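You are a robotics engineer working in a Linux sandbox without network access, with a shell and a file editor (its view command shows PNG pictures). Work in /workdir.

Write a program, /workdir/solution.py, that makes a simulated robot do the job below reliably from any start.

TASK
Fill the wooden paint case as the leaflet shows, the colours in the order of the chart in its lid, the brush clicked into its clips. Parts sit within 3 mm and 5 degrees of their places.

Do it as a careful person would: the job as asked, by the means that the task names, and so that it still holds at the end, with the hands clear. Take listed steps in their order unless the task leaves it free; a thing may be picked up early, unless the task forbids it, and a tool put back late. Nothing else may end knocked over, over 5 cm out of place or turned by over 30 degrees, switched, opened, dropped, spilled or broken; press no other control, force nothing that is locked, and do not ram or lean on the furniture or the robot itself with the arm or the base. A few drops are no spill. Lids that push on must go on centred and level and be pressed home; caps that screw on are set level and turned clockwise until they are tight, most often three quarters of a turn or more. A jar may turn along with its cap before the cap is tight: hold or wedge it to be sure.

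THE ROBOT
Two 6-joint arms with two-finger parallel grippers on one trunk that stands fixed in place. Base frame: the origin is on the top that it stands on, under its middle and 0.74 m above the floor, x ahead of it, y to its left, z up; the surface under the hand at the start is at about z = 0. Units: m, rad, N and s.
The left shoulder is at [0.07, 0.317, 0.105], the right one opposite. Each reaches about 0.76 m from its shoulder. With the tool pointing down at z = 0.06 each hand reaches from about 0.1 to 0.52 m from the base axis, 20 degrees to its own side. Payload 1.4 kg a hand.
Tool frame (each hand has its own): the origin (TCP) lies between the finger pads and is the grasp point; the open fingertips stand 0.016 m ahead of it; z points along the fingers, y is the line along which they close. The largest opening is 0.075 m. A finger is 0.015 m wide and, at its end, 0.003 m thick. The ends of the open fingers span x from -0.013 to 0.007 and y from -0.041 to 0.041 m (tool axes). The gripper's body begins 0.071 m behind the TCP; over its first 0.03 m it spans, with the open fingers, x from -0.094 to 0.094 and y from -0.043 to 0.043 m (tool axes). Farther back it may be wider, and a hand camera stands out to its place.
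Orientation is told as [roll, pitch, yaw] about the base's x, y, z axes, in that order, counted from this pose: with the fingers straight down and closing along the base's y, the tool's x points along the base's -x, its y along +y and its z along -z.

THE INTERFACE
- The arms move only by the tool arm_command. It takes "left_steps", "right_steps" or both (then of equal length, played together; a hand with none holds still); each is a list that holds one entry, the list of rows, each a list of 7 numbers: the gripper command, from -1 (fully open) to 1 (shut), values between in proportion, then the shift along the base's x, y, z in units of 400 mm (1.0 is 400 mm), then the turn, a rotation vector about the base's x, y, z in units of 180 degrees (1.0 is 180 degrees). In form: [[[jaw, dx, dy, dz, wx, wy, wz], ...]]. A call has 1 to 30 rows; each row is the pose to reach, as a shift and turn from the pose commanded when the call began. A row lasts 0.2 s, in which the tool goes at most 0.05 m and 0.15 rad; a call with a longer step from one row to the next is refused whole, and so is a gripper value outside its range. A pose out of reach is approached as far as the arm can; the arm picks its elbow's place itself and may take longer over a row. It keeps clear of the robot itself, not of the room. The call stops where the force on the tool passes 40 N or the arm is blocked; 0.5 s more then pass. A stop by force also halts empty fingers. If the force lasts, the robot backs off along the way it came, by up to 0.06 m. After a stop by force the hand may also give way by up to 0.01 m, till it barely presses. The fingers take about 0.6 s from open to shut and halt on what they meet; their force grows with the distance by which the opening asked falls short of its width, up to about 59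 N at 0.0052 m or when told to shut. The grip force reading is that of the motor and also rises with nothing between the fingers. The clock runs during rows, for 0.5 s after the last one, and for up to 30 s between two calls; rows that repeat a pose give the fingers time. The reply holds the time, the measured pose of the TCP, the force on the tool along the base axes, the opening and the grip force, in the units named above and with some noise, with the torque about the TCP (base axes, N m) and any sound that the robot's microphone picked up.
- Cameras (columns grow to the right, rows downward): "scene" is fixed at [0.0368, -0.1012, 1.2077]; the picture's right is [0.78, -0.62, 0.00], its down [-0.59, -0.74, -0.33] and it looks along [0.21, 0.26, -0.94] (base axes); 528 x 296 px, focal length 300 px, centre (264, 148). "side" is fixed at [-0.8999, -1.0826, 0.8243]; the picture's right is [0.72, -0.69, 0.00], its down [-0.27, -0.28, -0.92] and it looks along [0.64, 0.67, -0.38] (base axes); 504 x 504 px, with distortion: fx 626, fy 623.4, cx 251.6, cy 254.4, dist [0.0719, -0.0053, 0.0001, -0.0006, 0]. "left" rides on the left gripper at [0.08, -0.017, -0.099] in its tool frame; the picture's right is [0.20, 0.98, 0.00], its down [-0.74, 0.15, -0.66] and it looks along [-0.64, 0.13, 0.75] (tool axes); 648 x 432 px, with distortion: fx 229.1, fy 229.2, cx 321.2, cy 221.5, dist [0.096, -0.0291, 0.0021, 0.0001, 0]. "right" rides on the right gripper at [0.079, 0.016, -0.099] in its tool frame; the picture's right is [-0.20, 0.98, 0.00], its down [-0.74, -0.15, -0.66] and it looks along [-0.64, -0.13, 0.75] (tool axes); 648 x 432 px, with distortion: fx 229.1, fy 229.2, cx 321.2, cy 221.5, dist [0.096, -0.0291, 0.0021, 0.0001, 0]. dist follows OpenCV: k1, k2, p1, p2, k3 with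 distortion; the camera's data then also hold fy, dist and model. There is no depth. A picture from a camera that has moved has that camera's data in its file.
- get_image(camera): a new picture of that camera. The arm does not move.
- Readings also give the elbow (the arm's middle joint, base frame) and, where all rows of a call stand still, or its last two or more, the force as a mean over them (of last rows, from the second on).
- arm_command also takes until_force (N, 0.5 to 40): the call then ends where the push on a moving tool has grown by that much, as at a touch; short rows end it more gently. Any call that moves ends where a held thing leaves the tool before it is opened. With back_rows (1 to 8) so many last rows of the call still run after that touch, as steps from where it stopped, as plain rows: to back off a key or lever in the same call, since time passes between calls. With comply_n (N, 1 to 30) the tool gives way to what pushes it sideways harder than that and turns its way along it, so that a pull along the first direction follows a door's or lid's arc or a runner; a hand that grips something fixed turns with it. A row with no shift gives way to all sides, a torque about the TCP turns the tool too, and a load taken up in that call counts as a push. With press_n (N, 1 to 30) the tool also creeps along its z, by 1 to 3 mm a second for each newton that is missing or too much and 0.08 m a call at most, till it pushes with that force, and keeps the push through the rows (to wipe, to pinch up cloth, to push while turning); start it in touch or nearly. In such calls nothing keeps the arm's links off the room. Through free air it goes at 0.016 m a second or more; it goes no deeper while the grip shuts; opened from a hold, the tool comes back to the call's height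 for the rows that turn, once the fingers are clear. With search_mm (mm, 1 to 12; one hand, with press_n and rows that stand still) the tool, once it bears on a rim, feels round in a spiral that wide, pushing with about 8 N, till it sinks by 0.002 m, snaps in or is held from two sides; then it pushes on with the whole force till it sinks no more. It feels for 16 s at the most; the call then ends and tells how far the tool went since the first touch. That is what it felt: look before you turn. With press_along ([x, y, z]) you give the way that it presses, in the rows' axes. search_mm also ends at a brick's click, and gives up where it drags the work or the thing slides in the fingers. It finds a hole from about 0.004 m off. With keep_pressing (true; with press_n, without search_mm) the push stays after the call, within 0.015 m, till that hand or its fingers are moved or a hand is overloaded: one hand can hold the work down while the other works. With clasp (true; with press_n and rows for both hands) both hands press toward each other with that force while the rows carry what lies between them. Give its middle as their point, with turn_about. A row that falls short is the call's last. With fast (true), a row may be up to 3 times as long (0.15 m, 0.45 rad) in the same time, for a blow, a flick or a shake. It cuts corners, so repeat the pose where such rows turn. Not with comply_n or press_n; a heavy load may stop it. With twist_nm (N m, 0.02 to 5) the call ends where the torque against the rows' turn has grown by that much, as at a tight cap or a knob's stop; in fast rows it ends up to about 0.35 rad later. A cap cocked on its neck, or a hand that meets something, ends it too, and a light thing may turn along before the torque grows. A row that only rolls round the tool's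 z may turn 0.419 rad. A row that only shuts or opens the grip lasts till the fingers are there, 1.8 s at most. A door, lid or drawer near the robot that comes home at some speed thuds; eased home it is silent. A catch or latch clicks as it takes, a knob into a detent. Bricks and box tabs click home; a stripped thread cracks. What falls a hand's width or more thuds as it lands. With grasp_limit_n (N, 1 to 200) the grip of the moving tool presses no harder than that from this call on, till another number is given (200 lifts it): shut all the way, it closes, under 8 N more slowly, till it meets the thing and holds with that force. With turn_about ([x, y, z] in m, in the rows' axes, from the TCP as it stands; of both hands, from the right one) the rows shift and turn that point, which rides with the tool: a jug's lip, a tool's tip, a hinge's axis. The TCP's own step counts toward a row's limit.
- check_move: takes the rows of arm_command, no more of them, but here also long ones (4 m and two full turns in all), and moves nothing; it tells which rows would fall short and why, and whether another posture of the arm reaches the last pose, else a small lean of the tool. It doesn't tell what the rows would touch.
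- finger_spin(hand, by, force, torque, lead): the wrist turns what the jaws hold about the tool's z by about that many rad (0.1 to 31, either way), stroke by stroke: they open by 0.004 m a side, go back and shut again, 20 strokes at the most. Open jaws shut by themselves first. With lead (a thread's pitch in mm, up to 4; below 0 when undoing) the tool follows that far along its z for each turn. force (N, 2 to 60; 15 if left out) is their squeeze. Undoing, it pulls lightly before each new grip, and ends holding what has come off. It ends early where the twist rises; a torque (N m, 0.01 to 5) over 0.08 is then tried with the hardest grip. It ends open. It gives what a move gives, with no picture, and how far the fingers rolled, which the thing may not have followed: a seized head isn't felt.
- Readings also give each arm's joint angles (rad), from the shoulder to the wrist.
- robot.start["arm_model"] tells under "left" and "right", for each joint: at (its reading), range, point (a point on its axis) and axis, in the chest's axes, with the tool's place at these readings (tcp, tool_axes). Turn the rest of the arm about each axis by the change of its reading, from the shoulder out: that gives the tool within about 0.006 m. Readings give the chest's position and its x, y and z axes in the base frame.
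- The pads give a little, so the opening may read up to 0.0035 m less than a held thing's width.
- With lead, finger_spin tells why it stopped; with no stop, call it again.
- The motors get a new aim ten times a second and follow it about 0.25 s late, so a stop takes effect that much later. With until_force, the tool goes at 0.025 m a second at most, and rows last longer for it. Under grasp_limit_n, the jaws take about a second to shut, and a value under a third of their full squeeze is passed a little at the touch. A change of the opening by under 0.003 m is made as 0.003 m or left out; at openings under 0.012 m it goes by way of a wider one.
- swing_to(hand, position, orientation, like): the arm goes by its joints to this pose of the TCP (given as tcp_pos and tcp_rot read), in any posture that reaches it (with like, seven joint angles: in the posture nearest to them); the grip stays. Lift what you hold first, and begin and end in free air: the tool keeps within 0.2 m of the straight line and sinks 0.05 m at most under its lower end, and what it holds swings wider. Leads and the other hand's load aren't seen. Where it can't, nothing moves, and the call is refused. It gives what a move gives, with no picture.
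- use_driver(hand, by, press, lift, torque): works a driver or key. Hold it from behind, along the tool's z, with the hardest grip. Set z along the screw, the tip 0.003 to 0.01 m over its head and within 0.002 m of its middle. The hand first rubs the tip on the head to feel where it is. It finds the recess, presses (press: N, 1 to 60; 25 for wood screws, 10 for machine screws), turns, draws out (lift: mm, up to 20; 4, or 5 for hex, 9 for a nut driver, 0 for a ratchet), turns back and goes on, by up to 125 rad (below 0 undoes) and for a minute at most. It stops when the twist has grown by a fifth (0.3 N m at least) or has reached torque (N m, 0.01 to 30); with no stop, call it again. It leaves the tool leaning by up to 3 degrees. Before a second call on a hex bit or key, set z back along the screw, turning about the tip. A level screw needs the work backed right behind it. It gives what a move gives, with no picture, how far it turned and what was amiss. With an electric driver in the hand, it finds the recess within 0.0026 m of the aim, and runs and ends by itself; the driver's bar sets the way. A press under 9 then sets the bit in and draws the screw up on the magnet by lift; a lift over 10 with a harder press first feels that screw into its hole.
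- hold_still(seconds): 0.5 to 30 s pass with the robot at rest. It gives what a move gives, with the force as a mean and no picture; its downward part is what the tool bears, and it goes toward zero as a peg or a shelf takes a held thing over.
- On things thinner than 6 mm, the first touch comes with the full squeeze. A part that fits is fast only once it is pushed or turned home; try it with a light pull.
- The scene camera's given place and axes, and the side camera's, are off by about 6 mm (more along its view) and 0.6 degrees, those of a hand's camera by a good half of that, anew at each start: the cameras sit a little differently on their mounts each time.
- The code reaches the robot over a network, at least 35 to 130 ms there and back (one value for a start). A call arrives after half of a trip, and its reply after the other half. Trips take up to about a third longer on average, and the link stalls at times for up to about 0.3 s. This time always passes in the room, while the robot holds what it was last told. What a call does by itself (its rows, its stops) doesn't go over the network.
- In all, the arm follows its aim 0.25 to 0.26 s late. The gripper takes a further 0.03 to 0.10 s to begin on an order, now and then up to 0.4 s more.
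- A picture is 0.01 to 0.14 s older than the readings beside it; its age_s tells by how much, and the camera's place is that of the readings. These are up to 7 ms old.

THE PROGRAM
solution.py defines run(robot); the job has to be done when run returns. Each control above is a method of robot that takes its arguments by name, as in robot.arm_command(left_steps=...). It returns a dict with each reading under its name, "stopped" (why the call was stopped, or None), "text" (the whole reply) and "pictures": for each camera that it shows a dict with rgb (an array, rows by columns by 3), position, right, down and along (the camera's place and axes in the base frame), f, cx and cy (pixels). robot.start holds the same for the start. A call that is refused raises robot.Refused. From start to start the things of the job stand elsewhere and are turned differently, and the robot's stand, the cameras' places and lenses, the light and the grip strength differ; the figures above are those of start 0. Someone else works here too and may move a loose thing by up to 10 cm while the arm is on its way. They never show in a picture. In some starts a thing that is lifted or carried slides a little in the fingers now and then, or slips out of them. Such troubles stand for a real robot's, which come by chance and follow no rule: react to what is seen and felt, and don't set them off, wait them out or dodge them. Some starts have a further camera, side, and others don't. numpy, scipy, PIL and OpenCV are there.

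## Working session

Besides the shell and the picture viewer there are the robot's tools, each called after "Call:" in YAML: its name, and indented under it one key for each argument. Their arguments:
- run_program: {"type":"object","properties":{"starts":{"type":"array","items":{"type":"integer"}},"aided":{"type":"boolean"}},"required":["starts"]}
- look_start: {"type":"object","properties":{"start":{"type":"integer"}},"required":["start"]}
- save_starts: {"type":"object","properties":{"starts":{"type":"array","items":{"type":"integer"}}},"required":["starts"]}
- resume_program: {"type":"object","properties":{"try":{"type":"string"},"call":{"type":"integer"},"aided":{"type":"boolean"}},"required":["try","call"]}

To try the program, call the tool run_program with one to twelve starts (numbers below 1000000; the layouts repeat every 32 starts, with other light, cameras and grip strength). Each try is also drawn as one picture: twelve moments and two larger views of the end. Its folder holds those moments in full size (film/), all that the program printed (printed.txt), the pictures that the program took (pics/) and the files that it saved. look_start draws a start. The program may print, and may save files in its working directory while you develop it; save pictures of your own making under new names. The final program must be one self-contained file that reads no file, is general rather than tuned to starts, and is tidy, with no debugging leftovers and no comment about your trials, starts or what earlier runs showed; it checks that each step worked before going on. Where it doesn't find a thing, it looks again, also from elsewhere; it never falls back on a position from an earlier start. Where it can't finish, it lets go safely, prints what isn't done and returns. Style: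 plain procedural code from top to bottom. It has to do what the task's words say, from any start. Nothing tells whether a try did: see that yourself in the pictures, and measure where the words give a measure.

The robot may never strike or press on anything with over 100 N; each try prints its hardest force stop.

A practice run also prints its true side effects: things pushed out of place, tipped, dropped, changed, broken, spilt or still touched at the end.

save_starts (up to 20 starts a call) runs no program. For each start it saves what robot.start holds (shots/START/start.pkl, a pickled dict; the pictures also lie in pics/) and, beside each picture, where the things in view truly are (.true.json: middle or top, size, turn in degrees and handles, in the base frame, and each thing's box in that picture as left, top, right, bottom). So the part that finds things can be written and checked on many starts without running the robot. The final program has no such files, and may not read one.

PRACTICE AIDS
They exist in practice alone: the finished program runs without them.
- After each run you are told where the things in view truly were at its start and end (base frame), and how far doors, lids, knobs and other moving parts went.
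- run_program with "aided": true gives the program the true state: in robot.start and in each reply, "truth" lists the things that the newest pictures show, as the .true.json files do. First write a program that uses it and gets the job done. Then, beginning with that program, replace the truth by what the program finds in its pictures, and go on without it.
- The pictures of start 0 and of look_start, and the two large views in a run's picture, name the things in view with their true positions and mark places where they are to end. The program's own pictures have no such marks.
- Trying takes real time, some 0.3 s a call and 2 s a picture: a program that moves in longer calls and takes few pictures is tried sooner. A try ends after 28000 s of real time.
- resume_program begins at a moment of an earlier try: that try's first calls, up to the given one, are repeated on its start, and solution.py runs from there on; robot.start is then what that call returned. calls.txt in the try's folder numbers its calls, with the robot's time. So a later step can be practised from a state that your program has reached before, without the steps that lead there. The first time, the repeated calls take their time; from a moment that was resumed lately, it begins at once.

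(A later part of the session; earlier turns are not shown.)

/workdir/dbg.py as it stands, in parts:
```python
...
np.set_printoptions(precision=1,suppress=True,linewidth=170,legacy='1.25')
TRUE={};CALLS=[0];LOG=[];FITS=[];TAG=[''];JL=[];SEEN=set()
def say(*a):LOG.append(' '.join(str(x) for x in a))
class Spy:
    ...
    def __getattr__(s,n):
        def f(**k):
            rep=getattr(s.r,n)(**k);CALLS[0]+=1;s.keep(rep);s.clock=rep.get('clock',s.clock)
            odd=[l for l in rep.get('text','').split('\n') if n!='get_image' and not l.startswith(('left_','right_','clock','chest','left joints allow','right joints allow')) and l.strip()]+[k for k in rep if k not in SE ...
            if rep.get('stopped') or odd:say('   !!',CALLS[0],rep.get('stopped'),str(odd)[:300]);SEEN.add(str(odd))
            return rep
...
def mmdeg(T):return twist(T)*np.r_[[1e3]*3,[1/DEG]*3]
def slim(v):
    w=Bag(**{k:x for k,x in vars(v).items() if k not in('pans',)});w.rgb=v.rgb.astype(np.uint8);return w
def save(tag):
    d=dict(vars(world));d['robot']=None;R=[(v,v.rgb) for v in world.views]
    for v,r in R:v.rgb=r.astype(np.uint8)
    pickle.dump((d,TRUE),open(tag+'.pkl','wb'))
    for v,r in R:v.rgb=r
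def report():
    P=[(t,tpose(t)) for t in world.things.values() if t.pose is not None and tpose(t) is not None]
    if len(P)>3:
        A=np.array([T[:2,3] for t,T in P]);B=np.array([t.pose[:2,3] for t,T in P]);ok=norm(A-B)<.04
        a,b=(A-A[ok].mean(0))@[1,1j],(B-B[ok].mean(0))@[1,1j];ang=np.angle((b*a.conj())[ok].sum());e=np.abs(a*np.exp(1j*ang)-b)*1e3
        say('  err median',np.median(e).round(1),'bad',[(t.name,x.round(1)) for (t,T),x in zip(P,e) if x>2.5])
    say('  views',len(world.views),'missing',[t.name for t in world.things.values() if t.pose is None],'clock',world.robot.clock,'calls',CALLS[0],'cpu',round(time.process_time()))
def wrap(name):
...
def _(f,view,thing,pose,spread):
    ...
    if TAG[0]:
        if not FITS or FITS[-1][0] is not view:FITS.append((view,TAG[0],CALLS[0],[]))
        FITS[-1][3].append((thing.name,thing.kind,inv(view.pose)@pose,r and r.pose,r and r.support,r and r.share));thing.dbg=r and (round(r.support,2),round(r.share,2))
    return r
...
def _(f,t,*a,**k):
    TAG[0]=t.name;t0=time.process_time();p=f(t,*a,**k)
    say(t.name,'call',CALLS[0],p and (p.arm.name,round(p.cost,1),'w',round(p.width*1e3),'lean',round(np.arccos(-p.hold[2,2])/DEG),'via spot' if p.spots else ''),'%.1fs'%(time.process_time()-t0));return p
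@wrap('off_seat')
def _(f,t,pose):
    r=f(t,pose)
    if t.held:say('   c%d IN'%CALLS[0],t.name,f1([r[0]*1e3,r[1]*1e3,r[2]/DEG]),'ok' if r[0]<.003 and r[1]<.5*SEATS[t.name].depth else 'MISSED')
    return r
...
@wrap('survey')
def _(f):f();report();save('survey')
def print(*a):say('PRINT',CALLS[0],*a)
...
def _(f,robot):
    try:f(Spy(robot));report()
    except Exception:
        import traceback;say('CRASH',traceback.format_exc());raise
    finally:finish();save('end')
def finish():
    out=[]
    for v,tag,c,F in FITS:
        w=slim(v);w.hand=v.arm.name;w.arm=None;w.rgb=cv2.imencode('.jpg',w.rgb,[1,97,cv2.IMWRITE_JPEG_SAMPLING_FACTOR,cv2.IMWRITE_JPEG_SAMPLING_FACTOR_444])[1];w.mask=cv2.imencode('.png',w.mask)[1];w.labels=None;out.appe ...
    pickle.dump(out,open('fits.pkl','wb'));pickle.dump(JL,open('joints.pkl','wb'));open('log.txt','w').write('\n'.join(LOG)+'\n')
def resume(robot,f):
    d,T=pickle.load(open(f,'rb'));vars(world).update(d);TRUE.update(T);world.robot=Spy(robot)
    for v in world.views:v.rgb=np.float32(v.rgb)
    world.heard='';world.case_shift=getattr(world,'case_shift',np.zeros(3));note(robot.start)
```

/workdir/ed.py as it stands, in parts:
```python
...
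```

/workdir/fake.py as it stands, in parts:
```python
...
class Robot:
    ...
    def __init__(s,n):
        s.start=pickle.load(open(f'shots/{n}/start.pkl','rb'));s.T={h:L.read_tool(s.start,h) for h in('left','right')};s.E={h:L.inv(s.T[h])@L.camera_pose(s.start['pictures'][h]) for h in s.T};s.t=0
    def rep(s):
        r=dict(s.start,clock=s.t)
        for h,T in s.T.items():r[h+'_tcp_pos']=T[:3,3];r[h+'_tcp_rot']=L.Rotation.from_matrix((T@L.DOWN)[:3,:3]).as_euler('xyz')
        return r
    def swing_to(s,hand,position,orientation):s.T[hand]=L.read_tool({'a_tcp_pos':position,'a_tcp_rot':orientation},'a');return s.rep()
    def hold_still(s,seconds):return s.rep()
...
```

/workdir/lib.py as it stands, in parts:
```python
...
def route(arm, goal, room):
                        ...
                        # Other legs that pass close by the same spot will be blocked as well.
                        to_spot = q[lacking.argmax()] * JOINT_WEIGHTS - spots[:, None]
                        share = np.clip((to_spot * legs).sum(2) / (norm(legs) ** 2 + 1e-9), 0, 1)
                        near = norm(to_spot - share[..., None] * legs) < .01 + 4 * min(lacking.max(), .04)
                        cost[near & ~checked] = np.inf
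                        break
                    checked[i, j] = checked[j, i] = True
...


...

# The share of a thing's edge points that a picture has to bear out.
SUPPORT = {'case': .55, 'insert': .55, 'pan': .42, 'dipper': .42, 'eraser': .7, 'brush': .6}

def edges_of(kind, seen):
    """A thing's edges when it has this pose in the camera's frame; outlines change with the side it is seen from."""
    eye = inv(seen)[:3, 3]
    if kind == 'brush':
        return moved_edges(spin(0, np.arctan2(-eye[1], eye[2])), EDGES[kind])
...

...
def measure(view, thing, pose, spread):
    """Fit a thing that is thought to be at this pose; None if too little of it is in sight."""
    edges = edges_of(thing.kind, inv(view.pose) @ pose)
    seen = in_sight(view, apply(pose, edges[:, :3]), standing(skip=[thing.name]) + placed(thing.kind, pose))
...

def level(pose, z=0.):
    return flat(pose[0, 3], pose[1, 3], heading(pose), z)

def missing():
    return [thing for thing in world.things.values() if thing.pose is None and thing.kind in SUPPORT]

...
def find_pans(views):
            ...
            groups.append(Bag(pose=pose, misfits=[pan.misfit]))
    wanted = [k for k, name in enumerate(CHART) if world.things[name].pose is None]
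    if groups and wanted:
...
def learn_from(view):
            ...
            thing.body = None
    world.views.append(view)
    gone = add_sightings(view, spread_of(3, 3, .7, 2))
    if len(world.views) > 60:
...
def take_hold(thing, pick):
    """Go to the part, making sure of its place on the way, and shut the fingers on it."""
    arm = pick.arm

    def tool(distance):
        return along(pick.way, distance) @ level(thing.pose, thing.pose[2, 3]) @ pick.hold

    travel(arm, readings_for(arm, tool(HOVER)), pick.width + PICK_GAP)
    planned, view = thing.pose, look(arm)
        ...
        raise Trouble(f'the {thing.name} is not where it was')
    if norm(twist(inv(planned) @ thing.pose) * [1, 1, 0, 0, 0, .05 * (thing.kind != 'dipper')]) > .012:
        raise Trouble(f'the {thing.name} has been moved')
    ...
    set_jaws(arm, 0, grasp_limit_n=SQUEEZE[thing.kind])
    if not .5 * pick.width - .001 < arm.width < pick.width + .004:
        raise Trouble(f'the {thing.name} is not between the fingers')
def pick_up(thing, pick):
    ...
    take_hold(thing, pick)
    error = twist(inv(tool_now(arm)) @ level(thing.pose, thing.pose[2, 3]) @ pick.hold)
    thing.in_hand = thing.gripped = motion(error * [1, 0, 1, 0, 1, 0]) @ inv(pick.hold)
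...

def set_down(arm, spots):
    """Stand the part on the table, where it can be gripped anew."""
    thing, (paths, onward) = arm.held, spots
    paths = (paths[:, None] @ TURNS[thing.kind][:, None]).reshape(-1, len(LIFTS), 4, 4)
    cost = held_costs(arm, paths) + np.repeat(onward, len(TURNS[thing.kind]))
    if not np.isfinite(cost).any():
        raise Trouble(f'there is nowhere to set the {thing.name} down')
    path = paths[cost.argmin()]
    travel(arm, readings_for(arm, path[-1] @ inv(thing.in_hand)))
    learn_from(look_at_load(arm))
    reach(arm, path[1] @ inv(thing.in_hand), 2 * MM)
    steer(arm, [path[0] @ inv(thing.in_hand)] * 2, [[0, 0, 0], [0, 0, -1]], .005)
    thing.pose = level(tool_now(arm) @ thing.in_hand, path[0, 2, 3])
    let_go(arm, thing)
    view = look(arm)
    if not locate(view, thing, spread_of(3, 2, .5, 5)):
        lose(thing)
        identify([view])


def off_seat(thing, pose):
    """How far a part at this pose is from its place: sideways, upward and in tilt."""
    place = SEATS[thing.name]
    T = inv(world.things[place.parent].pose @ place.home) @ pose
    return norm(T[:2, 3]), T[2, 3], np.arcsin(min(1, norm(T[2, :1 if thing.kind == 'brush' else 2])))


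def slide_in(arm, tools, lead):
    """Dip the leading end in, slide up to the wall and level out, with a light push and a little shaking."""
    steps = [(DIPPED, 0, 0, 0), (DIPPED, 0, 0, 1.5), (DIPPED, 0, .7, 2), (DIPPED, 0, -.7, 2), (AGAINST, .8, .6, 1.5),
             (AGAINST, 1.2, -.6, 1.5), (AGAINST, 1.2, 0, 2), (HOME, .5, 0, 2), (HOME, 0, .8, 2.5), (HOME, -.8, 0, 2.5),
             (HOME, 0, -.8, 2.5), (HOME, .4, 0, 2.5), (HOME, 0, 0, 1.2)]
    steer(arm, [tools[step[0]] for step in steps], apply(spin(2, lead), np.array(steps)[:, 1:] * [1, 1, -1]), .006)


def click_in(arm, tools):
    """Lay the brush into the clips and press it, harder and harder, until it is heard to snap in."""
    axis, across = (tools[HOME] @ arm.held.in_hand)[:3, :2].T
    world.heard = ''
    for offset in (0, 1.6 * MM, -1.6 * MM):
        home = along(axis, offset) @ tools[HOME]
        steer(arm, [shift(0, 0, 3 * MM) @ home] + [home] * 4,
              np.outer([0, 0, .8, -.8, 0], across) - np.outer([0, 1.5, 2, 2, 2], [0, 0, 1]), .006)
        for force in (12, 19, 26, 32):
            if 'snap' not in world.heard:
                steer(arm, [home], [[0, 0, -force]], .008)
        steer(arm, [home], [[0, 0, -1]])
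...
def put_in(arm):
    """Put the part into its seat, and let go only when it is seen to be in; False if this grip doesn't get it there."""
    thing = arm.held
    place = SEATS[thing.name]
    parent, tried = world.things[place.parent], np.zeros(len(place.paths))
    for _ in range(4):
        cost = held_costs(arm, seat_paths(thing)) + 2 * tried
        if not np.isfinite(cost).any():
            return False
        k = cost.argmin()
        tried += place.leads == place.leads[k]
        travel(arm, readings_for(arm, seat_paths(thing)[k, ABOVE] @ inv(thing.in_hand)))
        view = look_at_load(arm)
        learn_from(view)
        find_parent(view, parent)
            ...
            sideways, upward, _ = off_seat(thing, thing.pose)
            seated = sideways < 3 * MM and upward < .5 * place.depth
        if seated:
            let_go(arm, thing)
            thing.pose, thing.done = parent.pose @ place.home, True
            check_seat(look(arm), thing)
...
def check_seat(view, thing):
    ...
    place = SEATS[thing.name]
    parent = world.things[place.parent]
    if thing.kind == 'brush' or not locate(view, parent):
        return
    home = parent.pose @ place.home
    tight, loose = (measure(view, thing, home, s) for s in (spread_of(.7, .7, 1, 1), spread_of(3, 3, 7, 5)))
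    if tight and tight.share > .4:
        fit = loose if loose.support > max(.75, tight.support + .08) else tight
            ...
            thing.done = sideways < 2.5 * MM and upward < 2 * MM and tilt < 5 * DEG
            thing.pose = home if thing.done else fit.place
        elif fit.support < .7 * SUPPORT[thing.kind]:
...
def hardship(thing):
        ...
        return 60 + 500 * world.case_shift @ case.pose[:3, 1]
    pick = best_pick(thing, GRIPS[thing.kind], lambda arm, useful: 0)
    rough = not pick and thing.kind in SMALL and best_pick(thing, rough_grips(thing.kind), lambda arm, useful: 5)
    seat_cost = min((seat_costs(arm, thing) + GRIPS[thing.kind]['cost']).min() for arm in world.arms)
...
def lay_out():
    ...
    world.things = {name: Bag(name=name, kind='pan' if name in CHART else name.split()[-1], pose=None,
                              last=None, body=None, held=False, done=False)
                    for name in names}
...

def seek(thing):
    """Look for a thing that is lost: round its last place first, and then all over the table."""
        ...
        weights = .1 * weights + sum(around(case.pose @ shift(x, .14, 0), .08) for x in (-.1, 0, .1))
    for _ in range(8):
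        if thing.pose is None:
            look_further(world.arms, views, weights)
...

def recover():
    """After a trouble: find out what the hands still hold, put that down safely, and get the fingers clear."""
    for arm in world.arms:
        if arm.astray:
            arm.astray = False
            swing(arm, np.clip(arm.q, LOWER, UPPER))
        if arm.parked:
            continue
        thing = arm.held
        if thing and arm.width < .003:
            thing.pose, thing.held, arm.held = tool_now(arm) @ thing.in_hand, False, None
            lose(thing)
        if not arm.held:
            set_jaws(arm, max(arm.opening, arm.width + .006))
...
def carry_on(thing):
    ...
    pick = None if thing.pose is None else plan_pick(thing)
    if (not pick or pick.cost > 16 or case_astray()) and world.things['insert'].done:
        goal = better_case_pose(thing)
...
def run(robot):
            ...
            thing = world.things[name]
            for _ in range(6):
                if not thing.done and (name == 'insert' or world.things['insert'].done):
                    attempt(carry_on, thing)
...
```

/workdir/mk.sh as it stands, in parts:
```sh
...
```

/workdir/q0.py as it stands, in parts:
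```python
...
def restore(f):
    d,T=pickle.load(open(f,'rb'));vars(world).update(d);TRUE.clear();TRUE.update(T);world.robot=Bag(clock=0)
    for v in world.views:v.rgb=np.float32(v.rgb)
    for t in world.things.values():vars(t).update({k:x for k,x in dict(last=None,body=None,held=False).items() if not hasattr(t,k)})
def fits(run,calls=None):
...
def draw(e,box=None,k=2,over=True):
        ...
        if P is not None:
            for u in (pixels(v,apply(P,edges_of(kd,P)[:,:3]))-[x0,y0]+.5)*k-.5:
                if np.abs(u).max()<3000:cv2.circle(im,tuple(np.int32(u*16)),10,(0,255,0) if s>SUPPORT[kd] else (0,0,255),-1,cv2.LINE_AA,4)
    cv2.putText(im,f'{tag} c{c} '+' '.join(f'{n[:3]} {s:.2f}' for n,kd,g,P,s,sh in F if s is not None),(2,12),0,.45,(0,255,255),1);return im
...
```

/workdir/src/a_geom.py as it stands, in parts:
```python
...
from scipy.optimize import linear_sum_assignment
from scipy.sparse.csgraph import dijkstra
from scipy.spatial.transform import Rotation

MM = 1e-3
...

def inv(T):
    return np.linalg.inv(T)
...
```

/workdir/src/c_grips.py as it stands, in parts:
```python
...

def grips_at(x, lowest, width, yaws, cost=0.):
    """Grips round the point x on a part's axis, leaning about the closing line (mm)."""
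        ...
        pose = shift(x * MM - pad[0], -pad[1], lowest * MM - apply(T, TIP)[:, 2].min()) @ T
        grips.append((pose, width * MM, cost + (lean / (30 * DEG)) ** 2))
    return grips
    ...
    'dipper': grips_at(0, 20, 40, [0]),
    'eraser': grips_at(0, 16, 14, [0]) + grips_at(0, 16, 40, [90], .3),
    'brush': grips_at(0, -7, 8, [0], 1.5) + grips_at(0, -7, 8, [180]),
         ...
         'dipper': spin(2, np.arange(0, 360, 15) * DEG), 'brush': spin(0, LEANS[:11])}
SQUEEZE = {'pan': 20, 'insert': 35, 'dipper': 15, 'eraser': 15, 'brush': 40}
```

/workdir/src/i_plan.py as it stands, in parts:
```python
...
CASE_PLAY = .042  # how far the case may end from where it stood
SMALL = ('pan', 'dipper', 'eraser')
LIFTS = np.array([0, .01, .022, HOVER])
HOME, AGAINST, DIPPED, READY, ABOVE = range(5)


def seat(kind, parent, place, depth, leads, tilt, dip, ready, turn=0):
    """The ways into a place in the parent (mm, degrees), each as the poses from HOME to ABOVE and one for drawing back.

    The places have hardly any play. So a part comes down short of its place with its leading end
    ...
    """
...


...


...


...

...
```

```bash
cd /workdir
python3 - <<'E'
from ed import *
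sub('d',"""                        to_spot = q[lacking.argmax()] * JOINT_WEIGHTS - spots[:, None]
                        share = np.clip((to_spot * legs).sum(2) / (norm(legs) ** 2 + 1e-9), 0, 1)
                        near = norm(to_spot - share[..., None] * legs) < .01 + 4 * min(lacking.max(), .04)
                        cost[near & ~checked] = np.inf
""","""                        to_spot = q[lacking.argmax()] * JOINT_WEIGHTS - spots[:, None]
                        share = np.clip((to_spot * legs).sum(2) / (norm(legs) ** 2 + 1e-9), 0, 1)
                        radius = min(.01 + 4 * min(lacking.max(), .04), .4 * norm(to_spot[:2]).min() + 1e-4)
                        cost[(norm(to_spot - share[..., None] * legs) < radius) & ~checked] = np.inf
""")
sub('a',"from scipy.sparse.csgraph import dijkstra\n","from scipy.sparse.csgraph import dijkstra\nfrom scipy.spatial import ConvexHull\n")
sub('a','def inv(T):','''def tilt_of(T):
    return np.arccos(np.clip(T[..., 2, 2], -1, 1))


def level(pose, z=0.):
    return flat(pose[0, 3], pose[1, 3], heading(pose), z)


def settled(pose):
    """A pose that is all but level on one of its faces is made so."""
    axis = pose[:3, np.abs(pose[2, :3]).argmax()]
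    error = np.cross(axis * np.sign(axis[2]), [0, 0, 1])
    return pose @ motion(np.r_[0, 0, 0, error @ pose[:3, :3]]) if norm(error) < 4 * DEG else pose


def inv(T):''')
cut('h','def level(','def missing(','')
# grips
sub('c','''def grips_at(''','''def lean_cost(lean):
    """Leaning makes a grip less sure, most of all toward the camera, which then sees the work edge-on."""
    return (lean / (30 * DEG)) ** 2 * np.where(lean < 0, 1.3, 1)


def grips_at(''')
sub('c',"cost + (lean / (30 * DEG)) ** 2))","cost + lean_cost(lean)))")
sub('c',"grips_at(0, 16, 40, [90], .3)","grips_at(0, 16, 40, [90], 2.5)")
sub('c',"SQUEEZE = {'pan': 20,","SQUEEZE = {'pan': 25,")
open('src/c_grips.py','a').write('''
SMALL = ('pan', 'dipper', 'eraser')


def grounded(kind, turned):
    """A small part in these orientations, with its middle over the origin and its lowest point on the table."""
    points = apply(turned, surface_points(kind))
    middle = points.mean(-2)
    return shift(-middle[..., 0], -middle[..., 1], -points[..., 2].min(-1)) @ turned


def tipped(kind, in_hand):
    """The orientations that a held part takes as the tool leans, and what is left to do if it is let go in them.

    It topples onto the face that its middle is over. From a side it takes one more turn, from upside down two.
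    """
    turned = spin(1, LEANS) @ DOWN @ in_hand[..., None, :, :]
    up = turned[..., 2, :3] / BLOCKS[kind][0][1]
    if kind == 'dipper':
        up = np.stack([norm(up[..., :2]), 0 * up[..., 0], up[..., 2]], -1)
    turns = np.where(np.abs(up).argmax(-1) < 2, 1, 2 * (up[..., 2] < 0) * (kind != 'eraser'))
    _, second, first = np.moveaxis(np.sort(np.abs(up)), -1, 0)
    return turned, 15 * turns + 14 * (second / first) ** 2 + lean_cost(LEANS) + 6 * (LEANS > .6)


def fallen_grips(thing):
    """Grips round the middle of a part that has fallen over, across whichever of its faces stand upright."""
    middle, half, _ = BLOCKS[thing.kind][0]
    middle = (thing.pose @ middle)[:3, 3]
    lowest = apply(thing.pose, surface_points(thing.kind))[:, 2].min()
    lines = zip(thing.pose[:3, :3].T, 2 * half)
    if thing.kind == 'dipper':
        across = np.cross(thing.pose[:3, 2], [0, 0, 1]) + [1e-6, 0, 0]
        lines = [(across / norm(across), 2 * half[0])]
    grips = []
    for line, width in lines:
        for y, lean in [(sign * line, lean) for sign in (1, -1) for lean in LEANS if abs(line[2]) < .6]:
            T = spin(2, np.arctan2(-y[0], y[1])) @ spin(0, np.arcsin(y[2])) @ spin(1, lean) @ DOWN
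            T = shift(*middle - apply(T, [[0, 0, 12 * MM]])[0]) @ T
            hold = inv(thing.pose) @ shift(0, 0, max(0, lowest + 3 * MM - apply(T, TIP)[:, 2].min())) @ T
            grips.append((hold, width, .6 * (lean_cost(lean) + tipped(thing.kind, inv(hold))[1].min())))
    return np.array(grips, GRIP)
''')
sub('i',"SMALL = ('pan', 'dipper', 'eraser')\n","")
sub('i',"""        pose = level(thing.pose, thing.pose[2, 3])
        cost, tools = pick_costs(arm, thing, pose[None], grips, obstacles(arm, [thing.name]))
""","""        pose = settled(thing.pose)
        cost, tools = pick_costs(arm, thing, pose[None], grips, obstacles(arm, [thing.name]))
        for hold in thing.holds_tried:
            cost += 1.5 * np.exp(-((grips['pose'] - hold)[:, :3, :3] ** 2).sum((1, 2)) / .1)
""")
sub('i',"""                best = Bag(arm=arm, cost=cost.min(), hold=inv(pose) @ tool, width=grips['width'][useful[k]], way=ways_out(tool)[way])
""","""                best = Bag(arm=arm, cost=cost.min(), hold=inv(pose) @ tool, grip=grips[useful[k]], way=ways_out(tool)[way])
""")
sub('i','''    grips = GRIPS[thing.kind]
    pick = best_pick(thing, grips, lambda arm, useful: seat_costs(arm, thing)[useful]) if direct else None
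''','''    if thing.fallen:
        pick = best_pick(thing, fallen_grips(thing), lambda arm, useful: 0)
        return pick and Bag(**vars(pick), spots=free_spots(thing))
    grips = GRIPS[thing.kind]
    pick = best_pick(thing, grips, lambda arm, useful: seat_costs(arm, thing)[useful]) if direct else None
''')
# edges of solids
sub('f','''# The share of a thing's edge''','''

def solid(corners):
    """Edges of a convex body; each row also holds the normals of the two faces that meet there."""
    hull = ConvexHull(corners)
    normals, edges = hull.equations[:, :3], []
    for i, j in [(i, j) for i, others in enumerate(hull.neighbors) for j in others if i < j and normals[i] @ normals[j] < .999]:
        edge = line(*hull.points[np.intersect1d(hull.simplices[i], hull.simplices[j])], normals[i] + normals[j], 0)
        edges.append(np.c_[edge, np.tile(np.r_[normals[i], normals[j]], (len(edge), 1))])
    return np.vstack(edges)


def showing(edges, eye):
    """Which edges of a convex body an eye sees: its outline, and the sharp ones within."""
    first, second = (((eye[..., None, :] - edges[:, :3]) * edges[:, k:k + 3]).sum(-1) > 0 for k in (10, 13))
    return (first ^ second) | first & second & ((edges[:, 10:13] * edges[:, 13:]).sum(1) < .5)


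SOLIDS = {'pan': solid(np.vstack([grid([-12, 12], [-18, 18], [2, 14.9]), grid([-10, 10], [-18, 18], [0])])),
          'eraser': solid(grid([-19.8, 19.8], [-6.8, 6.8], [.2, 25.8])),
          'dipper': solid(np.vstack([circle(0, 0, 20.1, z, 0, 20)[:, :3] / MM for z in (0, 34)]))}

# The share of a thing's edge''')
sub('f','''def edges_of(kind, seen):
    """A thing's edges when it has this pose in the camera's frame; outlines change with the side it is seen from."""
    eye = inv(seen)[:3, 3]
''','''def edges_of(kind, seen, fallen=False):
    """A thing's edges when it has this pose in the camera's frame; outlines change with the side it is seen from."""
    eye = inv(seen)[:3, 3]
    if fallen:
        return SOLIDS[kind][showing(SOLIDS[kind], eye), :10]
''')
sub('h',"edges = edges_of(thing.kind, inv(view.pose) @ pose)","edges = edges_of(thing.kind, inv(view.pose) @ pose, thing.fallen)")
sub('h',"if thing.pose is None and thing.kind in SUPPORT]","if thing.pose is None and thing.kind in SUPPORT and not thing.fallen]")
sub('h',"if world.things[name].pose is None]","if world.things[name].pose is None and not world.things[name].fallen]")
sub('h',"""    world.views.append(view)
    gone""","""    for old in world.views:
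        old.rgb = old.mask = old.labels = None
    world.views.append(view)
    gone""")
open('src/g_find.py','a').write('''

# ---------------------------------------------------------------- finding a part that has been dropped

FACES = np.array([np.eye(4), spin(1, np.pi)] + [spin(axis, angle) for axis in (0, 1) for angle in (np.pi / 2, -np.pi / 2)])


def trace_edges(view):
    """Note the picture's edge pixels and, for eight directions, how far each pixel is from an edge that runs that way."""
    smooth = cv2.GaussianBlur(np.sqrt(view.rgb + 10) * 2, (0, 0), .7)
    dx, dy = (cv2.Sobel(smooth, cv2.CV_32F, k, 1 - k) for k in (1, 0))
    channel = (dx ** 2 + dy ** 2).argmax(2)[..., None]
    dx, dy = (np.take_along_axis(d, channel, 2)[..., 0] for d in (dx, dy))
    thin = (cv2.Canny(np.int16(16 * dx), np.int16(16 * dy), 40, 80, L2gradient=True) > 0) & (view.mask > 0)
    view.edge_pixels, angle = np.argwhere(thin)[:, ::-1] * 1., np.arctan2(dy, dx)
    view.to_edge = np.float16([cv2.distanceTransform(np.uint8(~thin | (np.abs(np.sin(angle - way)) < .92)), cv2.DIST_L2, 3).clip(0, 99)
                               for way in np.arange(8) * np.pi / 8])


def edge_agreement(thing, views, poses, tolerance, count=60):
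    """For each pose of a small part, the share of its edges that the views show to within the tolerance."""
    edges = SOLIDS[thing.kind][np.linspace(0, len(SOLIDS[thing.kind]) - 1, count).astype(int)]
    middles = (poses @ BLOCKS[thing.kind][0][0])[:, :3, 3]
    blocks = standing([thing.name])
    found, total = np.full(len(poses), .03 * count), np.full(len(poses), .1 * count)
    for view in views:
        eye, seen = view.pose[:3, 3], inv(view.pose) @ poses
        P = apply(seen, edges[:, :3])
        uv = pixels(view, P)
        step = pixels(view, apply(seen, edges[:, :3] + 1e-4 * edges[:, 3:6])) - uv
        way = np.round(np.arctan2(step[..., 1], step[..., 0]) * 8 / np.pi).astype(int) % 8
        u, v = np.moveaxis(np.clip(uv + .5, 0, np.array(view.mask.shape[::-1]) - 1).astype(int), -1, 0)
        weight = np.minimum(1, (.25 / norm(eye - middles)) ** 2) * ~hidden(eye[None], middles + [0, 0, .005], blocks)[0]
        weight = weight[:, None] * showing(edges, apply(inv(poses), [eye])[:, 0]) * view.mask[v, u] * (P[..., 2] > .03)
        found += (weight / (1 + (view.to_edge[way, v, u] * P[..., 2] / view.focal[0] / tolerance) ** 2)).sum(1)
        total += weight.sum(1)
    return found / total


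def paint_shown(thing, views, pose):
    """Positive if the views show a pan's paint where it should be and not on its bottom, negative if the other way round."""
    votes = []
    for view, (z, side) in [(view, face) for view in views for face in ((.016, 1), (0, -1))]:
        point = apply(pose, [[0, 0, z]])
        ray = view.pose[:3, 3] - point[0]
        if side * ray @ pose[:3, 2] > .3 * norm(ray) and in_sight(view, point, standing([thing.name]))[0]:
            misfit = colour_misfit(view, sample(view.rgb, project(view, point))[0])
            votes.append(side * np.clip(misfit[-1] - misfit[list(CHART).index(thing.name)], -.3, .3))
    return np.sum(votes) / (len(votes) + .5)


def search_fallen(thing, views):
    """The pose, on any of its faces, in which the views show a part best near where it fell; and its agreement."""
    blocks = [(pose, half + .004, rounding) for pose, half, rounding in standing([thing.name])]
    seeds = []
    for view in views:
        if not hasattr(view, 'to_edge'):
            trace_edges(view)
        points, steep = on_level(view, view.edge_pixels, .012)
        points = points[steep > .4]
        seeds += list(points[~hidden(view.pose[None, :3, 3], points, blocks)[0]])
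    seeds = np.reshape(seeds, (-1, 3))
    seeds = seeds[vacant(shift(*seeds.T), thing.name)] if len(seeds) else seeds
    if not len(seeds):
        return None, 0
    chance = np.exp(-norm((seeds - thing.last[:3, 3])[:, :2]) / .05)
    seeds = seeds[RANDOM.choice(len(seeds), 1500, p=chance / chance.sum())] + RANDOM.normal(size=(1500, 3)) * .007
    best = []
    for rest in grounded(thing.kind, FACES):
        poses = flat(seeds[:, 0], seeds[:, 1], RANDOM.uniform(-np.pi, np.pi, len(seeds)))
        scores = edge_agreement(thing, views, poses @ rest, .004, 36)
        for step, keep in enumerate((24, 12, 8, 5, 3, 2, 1, 1)):
            poses = poses[np.argsort(-scores)[:keep]]
            jolt = RANDOM.normal(size=(3, len(poses), 24 + 4 * step)) * .68 ** step
            jolt[:, :, 0] = 0
            tries = (poses[:, None] @ flat(.004 * jolt[0], .004 * jolt[1], .25 * jolt[2])).reshape(-1, 4, 4)
            scores = edge_agreement(thing, views, tries @ rest, .0012 + .002 * .6 ** step, 50 + 10 * step)
            scores = (scores * vacant(tries, thing.name)).reshape(len(poses), -1)
            poses, scores = tries.reshape(len(poses), -1, 4, 4)[np.arange(len(poses)), scores.argmax(1)], scores.max(1)
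        paint = paint_shown(thing, views, poses[0] @ rest) if thing.kind == 'pan' else 0
        best.append((poses[0] @ rest, scores[0] + .3 * paint))
    return max(best, key=lambda entry: entry[1])
''')
# handling
sub('j',"along(pick.way, distance) @ level(thing.pose, thing.pose[2, 3]) @ pick.hold","along(pick.way, distance) @ settled(thing.pose) @ pick.hold")
sub('j',"inv(tool_now(arm)) @ level(thing.pose, thing.pose[2, 3]) @ pick.hold","inv(tool_now(arm)) @ settled(thing.pose) @ pick.hold")
sub('j',"    arm = pick.arm\n\n    def tool(","    arm, width = pick.arm, pick.grip['width']\n\n    def tool(")
sub('j',"pick.width + PICK_GAP)","width + PICK_GAP)")
sub('j',"if not .5 * pick.width - .001 < arm.width < pick.width + .004:","if not .5 * width - .001 < arm.width < width + .004:")
sub('j',"""    if norm(twist(inv(planned) @ thing.pose) * [1, 1, 0, 0, 0, .05 * (thing.kind != 'dipper')]) > .012:""",
"""    if norm(twist(inv(planned) @ thing.pose) * [1, 1, .7, .05, .05, .05 * (thing.kind != 'dipper')]) > .012:""")
sub('j',"""    arm = pick.arm
    take_hold(thing, pick)
""","""    arm = pick.arm
    thing.holds_tried, thing.ways_tried = thing.holds_tried + [pick.grip['pose']], []
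    take_hold(thing, pick)
""")
cut('j','def set_down(','def off_seat(','''def set_down(arm, spots):
    """Stand the part on the table, where it can be gripped anew; or, if this grip can't, tip it toward upright."""
    thing, (paths, onward) = arm.held, spots
    rests, extra = np.eye(4)[None], [0]
    if thing.kind in SMALL:
        turned, left = tipped(thing.kind, thing.in_hand)
        rests, extra = np.vstack([rests, grounded(thing.kind, turned)]), np.r_[0, left + 6]
    paths = paths[:, None, None] @ TURNS[thing.kind][:, None, None] @ rests[:, None]
    cost = np.broadcast_to(onward[:, None, None] / (1 + 3 * thing.fallen) + extra, paths.shape[:3]).ravel()
    paths = paths.reshape(-1, len(LIFTS), 4, 4)
    cost = cost + held_costs(arm, paths) + RANDOM.uniform(0, .5 * len(thing.holds_tried), len(cost))
    if not np.isfinite(cost).any():
        raise Trouble(f'there is nowhere to set the {thing.name} down')
    path = paths[cost.argmin()]
    travel(arm, readings_for(arm, path[-1] @ inv(thing.in_hand)))
    learn_from(look_at_load(arm))
    reach(arm, path[1] @ inv(thing.in_hand), 2 * MM)
    steer(arm, [path[0] @ inv(thing.in_hand)] * 2, [[0, 0, 0], [0, 0, -1]], .005)
    thing.pose = level(tool_now(arm) @ thing.in_hand, .004 * (thing.kind == 'brush'))
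    thing.fallen = thing.kind in SMALL and tilt_of(path[0]) > 10 * DEG
    let_go(arm, thing)
    view = look(arm)
    if thing.fallen or not locate(view, thing, spread_of(3, 2, .5, 5)):
        lose(thing)
        identify([view])


''')
cut('j','def slide_in(','def click_in(','''def slide_in(arm, tools, lead):
    """Dip the leading end in, slide up to the wall and level out, with a light push and a little shaking.

    The camera tells least along its line of sight, so if the part comes to rest on the rim, it is tried further along that line.
    """
    def push(path, steps):
        steer(arm, [path[step[0]] for step in steps], apply(spin(2, lead), np.array(steps)[:, 1:] * [1, 1, -1]), .006)

    sight = tools[HOME, :3, 0] * [1, 1, 0]
    for offset in np.array([.8, 3, -1.4, 5.2, -3.6]) * MM * (1 if arm.held.kind == 'pan' else .5):
        path = along(sight / norm(sight), offset) @ tools
        push(path, [(READY, 0, 0, 0), (READY, 0, 0, 0), (DIPPED, 0, 0, 0), (DIPPED, 0, 0, 1.5), (DIPPED, 0, .7, 2), (DIPPED, 0, -.7, 2)])
        if tool_now(arm)[2, 3] - path[DIPPED, 2, 3] < 3.2 * MM:
            push(path, [(AGAINST, .8, .6, 1.5), (AGAINST, 1.2, -.6, 1.5), (AGAINST, 1.2, 0, 2), (HOME, .5, 0, 2), (HOME, 0, .8, 2.5),
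                        (HOME, -.8, 0, 2.5), (HOME, 0, -.8, 2.5), (HOME, .4, 0, 2.5), (HOME, 0, 0, 1.2)])
            return


''')
sub('j',"""    parent, tried = world.things[place.parent], np.zeros(len(place.paths))
    for _ in range(4):
        cost = held_costs(arm, seat_paths(thing)) + 2 * tried
""","""    parent = world.things[place.parent]
    while len(thing.ways_tried) < 3:
        cost = held_costs(arm, seat_paths(thing)) + sum(2 * (place.leads == lead) for lead in thing.ways_tried)
""")
sub('j',"        tried += place.leads == place.leads[k]\n","        thing.ways_tried.append(place.leads[k])\n")
sub('j',"seated = sideways < 3 * MM and upward < .5 * place.depth","seated = sideways < 7 * MM and upward < 4.3 * MM")
sub('j',"thing.pose, thing.done = parent.pose @ place.home, True","thing.pose, thing.done, thing.fallen = parent.pose @ place.home, True, False")
sub('j',"""    home = parent.pose @ place.home
    tight, loose = (measure(view, thing, home, s) for s in (spread_of(.7, .7, 1, 1), spread_of(3, 3, 7, 5)))
""","""    home, upright = parent.pose @ place.home, Bag(name=thing.name, kind=thing.kind, fallen=False)
    tight, loose = (measure(view, upright, home, s) for s in (spread_of(.7, .7, 1, 1), spread_of(3, 3, 7, 5)))
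""")
sub('j',"thing.pose = home if thing.done else fit.place","thing.pose, thing.fallen = home if thing.done else fit.place, False")
sub('j',"""    pick = best_pick(thing, GRIPS[thing.kind], lambda arm, useful: 0)
    rough = not pick and thing.kind in SMALL and""","""    pick = best_pick(thing, fallen_grips(thing) if thing.fallen else GRIPS[thing.kind], lambda arm, useful: 0)
    rough = not pick and thing.kind in SMALL and not thing.fallen and""")
sub('i',"return Bag(parent=parent, home=home @ spin(2, turn * DEG), depth=depth * MM, leads=","return Bag(parent=parent, home=home @ spin(2, turn * DEG), leads=")
sub('i',"def seat(kind, parent, place, depth, leads,","def seat(kind, parent, place, leads,")
s=open('src/i_plan.py').read()
for a,b in(("6.5), 13, [180]","6.5), [180]"),("(x, y, 4), 6, (90","(x, y, 4), (90"),("7.6), 12, (0","7.6), (0"),("28), 6, [0]","28), [0]")):
    assert a in s;s=s.replace(a,b)
open('src/i_plan.py','w').write(s)
# run
sub('z',"last=None, body=None, held=False, done=False)","last=None, body=None, held=False, fallen=False, done=False, holds_tried=[])")
cut('z','def seek(','def recover(','''def find_fallen(thing, views):
    pose, score = search_fallen(thing, views)
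    if score > .6:
        if thing.kind == 'eraser' and pose[2, 2] < -.5:
            pose = level(pose)
        thing.pose, thing.fallen = pose, tilt_of(pose) > 30 * DEG


def seek(thing):
    """Look for a thing that is lost: round its last place first, and then all over the table."""
    case = world.things['case']
    views, weights = [], within_reach(world.arms)
    if thing.last is not None:
        weights = .03 * weights + around(thing.last)
    elif case.pose is not None:
        weights = .1 * weights + sum(around(case.pose @ shift(x, .14, 0), .08) for x in (-.1, 0, .1))
    for count in range(1, 8):
        look_further(world.arms, views, weights)
        identify(views)
        if thing.pose is None and views and thing.name in SEATS and thing.last is not None:
            if world.things[SEATS[thing.name].parent].pose is not None and off_seat(thing, thing.last)[0] < .03:
                check_seat(views[-1], thing)
            if thing.pose is None and thing.kind in SMALL and count in ((3, 5, 7) if thing.fallen else (7,)):
                find_fallen(thing, views)
        if thing.pose is not None:
            return
    thing.fallen = False


''')
sub('z',"""        if arm.astray:
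            arm.astray = False
            swing(arm, np.clip(arm.q, LOWER, UPPER))
        if arm.parked:
            continue
        thing = arm.held
        if thing and arm.width < .003:
            thing.pose, thing.held, arm.held = tool_now(arm) @ thing.in_hand, False, None
            lose(thing)
""","""        thing = arm.held
        if thing and arm.width < .003:
            thing.pose, thing.held, arm.held = tool_now(arm) @ thing.in_hand, False, None
            thing.fallen, thing.holds_tried = thing.kind in SMALL, []
            lose(thing)
    for arm in world.arms:
        if arm.astray:
            arm.astray = False
            swing(arm, np.clip(arm.q, LOWER, UPPER))
        if arm.parked:
            continue
""")
sub('z',"if (not pick or pick.cost > 16 or case_astray())","if (not pick or pick.cost > 16 and not thing.fallen or case_astray())")
sub('z',"            for _ in range(6):\n","            for _ in range(8):\n")
E
./mk.sh; grep -n "pick.width\|\.depth" src/*.py dbg.py r6.py | cut -c1-140
```

```text
dbg.py:70:    if t.held:say('   c%d IN'%CALLS[0],t.name,f1([r[0]*1e3,r[1]*1e3,r[2]/DEG]),'ok' if r[0]<.003 and r[1]<.5*SEATS[t.name].depth e
```

```bash
cd /workdir; python3 - <<'E'
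s=open('dbg.py').read()
def sub(a,b):
    global s
    assert s.count(a)==1,a;s=s.replace(a,b)
sub("def say(*a):LOG.append(' '.join(str(x) for x in a))","CAP=[1150]\ndef say(*a):open('log.txt','a').write(' '.join(str(x) for x in a)+'\\n')\nclass Enough(BaseException):pass")
sub("            rep=getattr(s.r,n)(**k);","            if CALLS[0]>CAP[0]:raise Enough()\n            rep=getattr(s.r,n)(**k);")
sub("'right joints allow'))","'right joints allow','stops so far'))")
sub("and k!='taken' and 'mean' not in k]","and k!='taken' and 'mean' not in k and 'allow' not in k]")
sub("str(odd)[:300]);SEEN.add(str(odd))","str(odd)[:200])")
sub("say('   !!',CALLS[0],rep.get('stopped'),","say('   !!',CALLS[0],str(rep.get('stopped'))[:70],")
i=s.index('def slim(');j=s.index('def report(')
s=s[:i]+'''def slim(v):
    w=Bag(**{k:x for k,x in vars(v).items() if k not in('pans','to_edge','edge_pixels')});w.hand=v.arm.name;w.arm=None
    w.rgb=cv2.imencode('.jpg',v.rgb.astype(np.uint8),[1,97,cv2.IMWRITE_JPEG_SAMPLING_FACTOR,cv2.IMWRITE_JPEG_SAMPLING_FACTOR_444])[1];w.mask=cv2.imencode('.png',v.mask)[1];w.labels=None;return w
def save(tag,pix=False):
    d=dict(vars(world));d['robot']=None;R=[(v,v.rgb,v.mask,v.labels) for v in world.views]
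    for v,r,m,l in R:
        if pix and r is not None:v.rgb=r.astype(np.uint8)
        else:v.rgb=v.mask=v.labels=None
    pickle.dump((d,TRUE),open(tag+'.pkl','wb'))
    for v,r,m,l in R:v.rgb,v.mask,v.labels=r,m,l
'''+s[j:]
sub("'cpu',round(time.process_time()))","'cpu',round(time.process_time()),'MB',__import__('resource').getrusage(0).ru_maxrss//1024)")
sub("if not FITS or FITS[-1][0] is not view:FITS.append((view,TAG[0],CALLS[0],[]))","if LAST[0] is not view:LAST[0]=view;FITS.append((slim(view),TAG[0],CALLS[0],[]))")
sub("TAG=[''];","TAG=[''];LAST=[0];")
sub("(thing.name,thing.kind,inv(view.pose)@pose,","(thing.name,thing.kind+'!'*thing.fallen,inv(view.pose)@pose,")
sub("round(p.width*1e3),'lean',round(np.arccos(-p.hold[2,2])/DEG),","round(p.grip['width']*1e3),'lean',round(np.arcsin((t.pose@p.hold)[2,0])/DEG),'FALLEN'*t.fallen,")
sub("'ok' if r[0]<.003 and r[1]<.5*SEATS[t.name].depth else","'ok' if r[0]<.007 and r[1]<.0043 else")
sub("def _(f):f();report();save('survey')","def _(f):f();report();save('survey',True)")
sub("    except Exception:\n        import traceback;say('CRASH',traceback.format_exc());raise","    except Enough:say('CAP');report()\n    except Exception:\n        import traceback;say('CRASH',traceback.format_exc());raise")
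i=s.index('def finish(');j=s.index('def resume(')
s=s[:i]+'''def finish():
    pickle.dump(FITS,open('fits.pkl','wb'));pickle.dump(JL,open('joints.pkl','wb'));say('DONE',len(contents()),[n for n in SEATS if not world.things[n].done])
def truly(t):
    x=TRUE.get(tname(t));c=tpose(world.things['case'])
    return '' if x is None else 'true %s tilt %s in case frame %s'%(x['centre'],x.get('tilt'),f1(apply(inv(c),[x['centre']])[0]*1e3) if c is not None else '')
@wrap('search_fallen')
def _(f,t,views):
    t0=time.process_time();P,sc=f(t,views);tag='fallen%d'%CALLS[0];save(tag);pickle.dump((t.name,[slim(v) for v in views],P,sc),open(tag+'v.pkl','wb'))
    say('   c%d FALLEN'%CALLS[0],t.name,round(sc,2),P is not None and (f1(P[:3,3]*1e3),'up',f1(P[2,:3])),'last',f1(t.last[:3,3]*1e3),truly(t),'%.1fs'%(time.process_time()-t0));return P,sc
@wrap('carry_on')
def _(f,t):
    if not any(a.held for a in world.arms):save('at%d'%CALLS[0])
    f(t)
@wrap('slide_in')
def _(f,arm,tools,lead):
    n=len(JL);f(arm,tools,lead);say('   pecks',[f1((true_tool(arm,j[3])-tools[DIPPED])[:3,3]*1e3) for j in JL[n:]])
@wrap('set_down')
def _(f,arm,spots):t=arm.held;f(arm,spots);say('   c%d DOWN'%CALLS[0],t.name,t.fallen,truly(t))
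'''+s[j:]
sub("    for v in world.views:v.rgb=np.float32(v.rgb)\n    world.heard","    for v in world.views:v.rgb=None if v.rgb is None else np.float32(v.rgb)\n    world.heard")
open('dbg.py','w').write(s)
s=open('q0.py').read()
sub("    for v in world.views:v.rgb=np.float32(v.rgb)\n","    for v in world.views:v.rgb=None if v.rgb is None else np.float32(v.rgb)\n    for a in world.arms:a.caution=getattr(a,'caution',0)\n")
sub("dict(last=None,body=None,held=False)","dict(last=None,body=None,held=False,fallen=False,holds_tried=[])")
sub("apply(P,edges_of(kd,P)[:,:3]))-[x0,y0]","apply(P,edges_of(kd.strip('!'),P,'!' in kd)[:,:3]))-[x0,y0]")
sub("if s>SUPPORT[kd]","if s>SUPPORT[kd.strip('!')]")
open('q0.py','w').write(s)
s=open('r6.py').read().replace("p.width","p.grip['width']");open('r6.py','w').write(s)
E
cat > r7.py <<'E'
from q0 import *
restore('runs/016_start13/survey.pkl')
E=fits('016_start13',[340,342,345,348,351])
t=world.things['teal'];t.last=t.pose;t.pose=None;t.fallen=True
for n in COL[:6]:world.things[n].pose=None
world.things['insert'].pose=None
V=[e[0] for e in E]
for n in (2,3,5):
    t0=time.time();P,sc=search_fallen(t,V[:n]);print(n,sc,P[:3,3]*1e3,P[2,:3],time.time()-t0)
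ims=[]
for v in V:
    c=np.int32(project(v,P[None,:3,3])[0]);e=(v,'',0,[('t','pan!',None,inv(v.pose)@P,1,1)])
    if 40<c[0]<600 and 40<c[1]<390:ims.append(draw(e,(c[0]-40,c[1]-40,c[0]+40,c[1]+40),4))
ed=np.zeros((432,648,3),np.uint8);ed[tuple(np.int32(V[0].edge_pixels).T[::-1])]=255;ims.append(cv2.resize(ed,(480,320))[:,80:400])
show(ims,5)
t.pose=P;t.fallen=True;world.things['insert'].pose=world.things['case'].pose@SEATS['insert'].home
t0=time.time();p=plan_pick(t);print(p.arm.name,p.cost,p.grip['width'],np.arcsin((t.pose@p.hold)[2,0])/DEG,time.time()-t0)
print(tipped('pan',inv(p.hold))[1],LEANS/DEG)
import resource;print(resource.getrusage(0).ru_maxrss//1024)
E
python3 r7.py
```

```text
2 0.7064870935709407 [336.1 255.9  16. ] [-0.  0. -1.] 0.9657151699066162
3 0.8070961205635535 [335.1 255.6  16. ] [-0.  0. -1.] 1.2490084171295166
5 0.7806937993690845 [335.6 255.6  16. ] [-0.  0. -1.] 2.1730215549468994
right 14.383171683456496 0.024 -48.00000000000001 0.49833130836486816
[33.4 36.1 32.  41.9 31.4 23.1 31.4 18.3 31.7 22.9 32.4 24.3 33.3] [  0.   8.  -8.  16. -16.  24. -24.  32. -32.  40. -40.  48. -48.]
236
```

View /workdir/v/a.png

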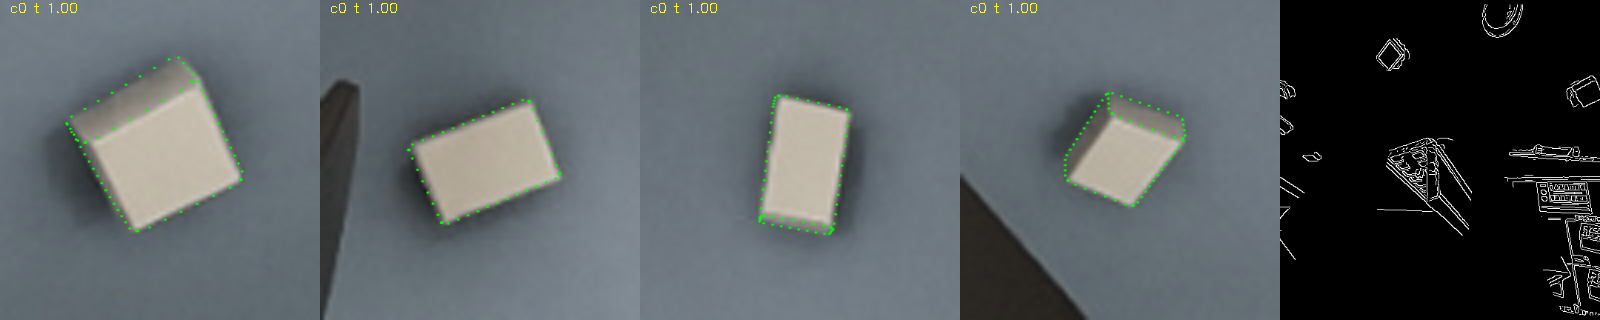

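```bash
cd /workdir; free -m; cat /sys/fs/cgroup/memory.max 2>/dev/null; nproc; python3 - <<'E'
import pickle
keys={s:[round(x,4) for x in pickle.load(open(f'shots/{s}/start.pkl','rb'))['left_tcp_pos']] for s in (19,4,22)}
print(keys)
open('t8.py','w').write('''
DROPTEST=%r
MODE=[None];DROPPED=set()
PLAN={'orange':'table','red':'table','pink':'table','first dipper':'table','second dipper':'table','eraser':'table','green':'case','gold':'case'}
ORDER=['insert','yellow','orange','red','pink','first dipper','second dipper','eraser','green','gold']
@wrap('wake_up')
def _(f,robot):
    for s,p in DROPTEST.items():
        if norm(np.array(p)-robot.start['left_tcp_pos'])<.004:MODE[0]=s;say('DROPTEST',s)
    if MODE[0]:
        keep={n:SEATS[n] for n in ORDER};SEATS.clear();SEATS.update(keep);CAP[0]=1250
    f(robot)
@wrap('put_in')
def _(f,arm):
    t=arm.held
    if MODE[0] and t.name in PLAN and t.name not in DROPPED:
        DROPPED.add(t.name);R=np.random.default_rng(MODE[0]*100+len(DROPPED))
        base=tool_now(arm) if PLAN[t.name]=='table' else seat_paths(t)[held_costs(arm,seat_paths(t)).argmin(),ABOVE]@inv(t.in_hand)
        T=shift(*R.normal(size=(2,300))*.02,R.uniform(.0,.07,300))@base@spin(1,R.uniform(-1,1,300))
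        q=readings_for(arm,T);ok=(room_for(arm)(q)>.008)&(tilt_of(T@t.in_hand)>(.5 if PLAN[t.name]=='table' else 0))
        if ok.any():
            travel(arm,q[ok][0]);say('DROP',t.name,CALLS[0],f1((tool_now(arm)@t.in_hand)[:3,3]*1e3));set_jaws(arm,arm.width+.015);arm.width=0
            raise Trouble('dropped on purpose')
    return f(arm)
'''%keys)
E
./mk.sh dbg.py t8.py; /usr/bin/time -v python3 fake.py 19 2>&1 | grep -v "^\s" | tail; tail -5 log.txt | cut -c1-200; rm -f log.txt at*.pkl fits.pkl joints.pkl end.pkl survey.pkl
```

```text
               total        used        free      shared  buff/cache   available
Mem:            3984         343        3507          13         356        3641
Swap:              0           0           0
2
{19: [0.3987, 0.297, 0.1146], 4: [0.3945, 0.2969, 0.1126], 22: [0.396, 0.2967, 0.1128]}
bash: line 343: /usr/bin/time: No such file or directory
tail: cannot open 'log.txt' for reading: No such file or directory
```

```bash
cd /workdir; python3 - <<'E'
import pickle,re,numpy as np
P={s:np.array(pickle.load(open(f'shots/{s}/start.pkl','rb'))['pictures']['scene']['position']) for s in range(32)}
keys={s:P[s].round(4).tolist() for s in (19,4,22)}
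for s in keys:print(sorted(np.linalg.norm(P[s]-p).round(4) for p in P.values())[:3])
t=open('t8.py').read()
t=re.sub(r'DROPTEST=\{.*\}','DROPTEST=%r'%keys,t).replace("robot.start['left_tcp_pos'])<.004","robot.start['pictures']['scene']['position'])<.001")
open('t8.py','w').write(t)
E
./mk.sh dbg.py t8.py; sed -i 's/r=dict(s.start,clock=s.t)/r=dict(s.start,clock=s.t,stopped=None,text="")/' fake.py; timeout 500 python3 fake.py 19 2>&1 | tail -5; head -c 1200 log.txt; tail -3 log.txt | cut -c1-200; rm -f log.txt at*.pkl fits.pkl joints.pkl end.pkl survey.pkl fallen*.pkl
```

```text
[np.float64(0.0), np.float64(0.1167), np.float64(0.1555)]
[np.float64(0.0), np.float64(0.0958), np.float64(0.2485)]
[np.float64(0.0), np.float64(0.1242), np.float64(0.171)]
    travel(arm, np.array([1.1 * arm.side, -.42, 1.72, 1.45, 0, 0]))
    ~~~~~~^^^^^^^^^^^^^^^^^^^^^^^^^^^^^^^^^^^^^^^^^^^^^^^^^^^^^^^^^
  File "/workdir/solution.py", line 561, in travel
    raise Trouble(f'no free way for the {arm.name} arm')
solution.Trouble: no free way for the left arm
DROPTEST 19
CRASH Traceback (most recent call last):
  File "/workdir/solution.py", line 2131, in _
    try:f(Spy(robot));report()
        ~^^^^^^^^^^^^
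  File "/workdir/solution.py", line 2014, in run
    wake_up(robot)
    ~~~~~~~^^^^^^^
  File "/workdir/solution.py", line 2072, in <lambda>
    f=globals()[name];globals()[name]=lambda *a,**k:g(f,*a,**k)
                                                    ~^^^^^^^^^^
  File "/workdir/solution.py", line 2169, in _
    f(robot)
    ~^^^^^^^
  File "/workdir/solution.py", line 579, in wake_up
    park(arm)
    ~~~~^^^^^
  File "/workdir/solution.py", line 551, in park
    travel(arm, np.array([1.1 * arm.side, -.42, 1.72, 1.45, 0, 0]))
    ~~~~~~^^^^^^^^^^^^^^^^^^^^^^^^^^^^^^^^^^^^^^^^^^^^^^^^^^^^^^^^^
  File "/workdir/solution.py", line 561, in travel
    raise Trouble(f'no free way for the {arm.name} arm')
solution.Trouble: no free way for the left arm

DONE 0 ['insert', 'yellow', 'orange', 'red', 'pink', 'first dipper', 'second dipper', 'eraser', 'green', 'gold']
solution.Trouble: no free way for the left arm

DONE 0 ['insert', 'yellow', 'orange', 'red', 'pink', 'first dipper', 'second dipper', 'eraser', 'green', 'gold']
```

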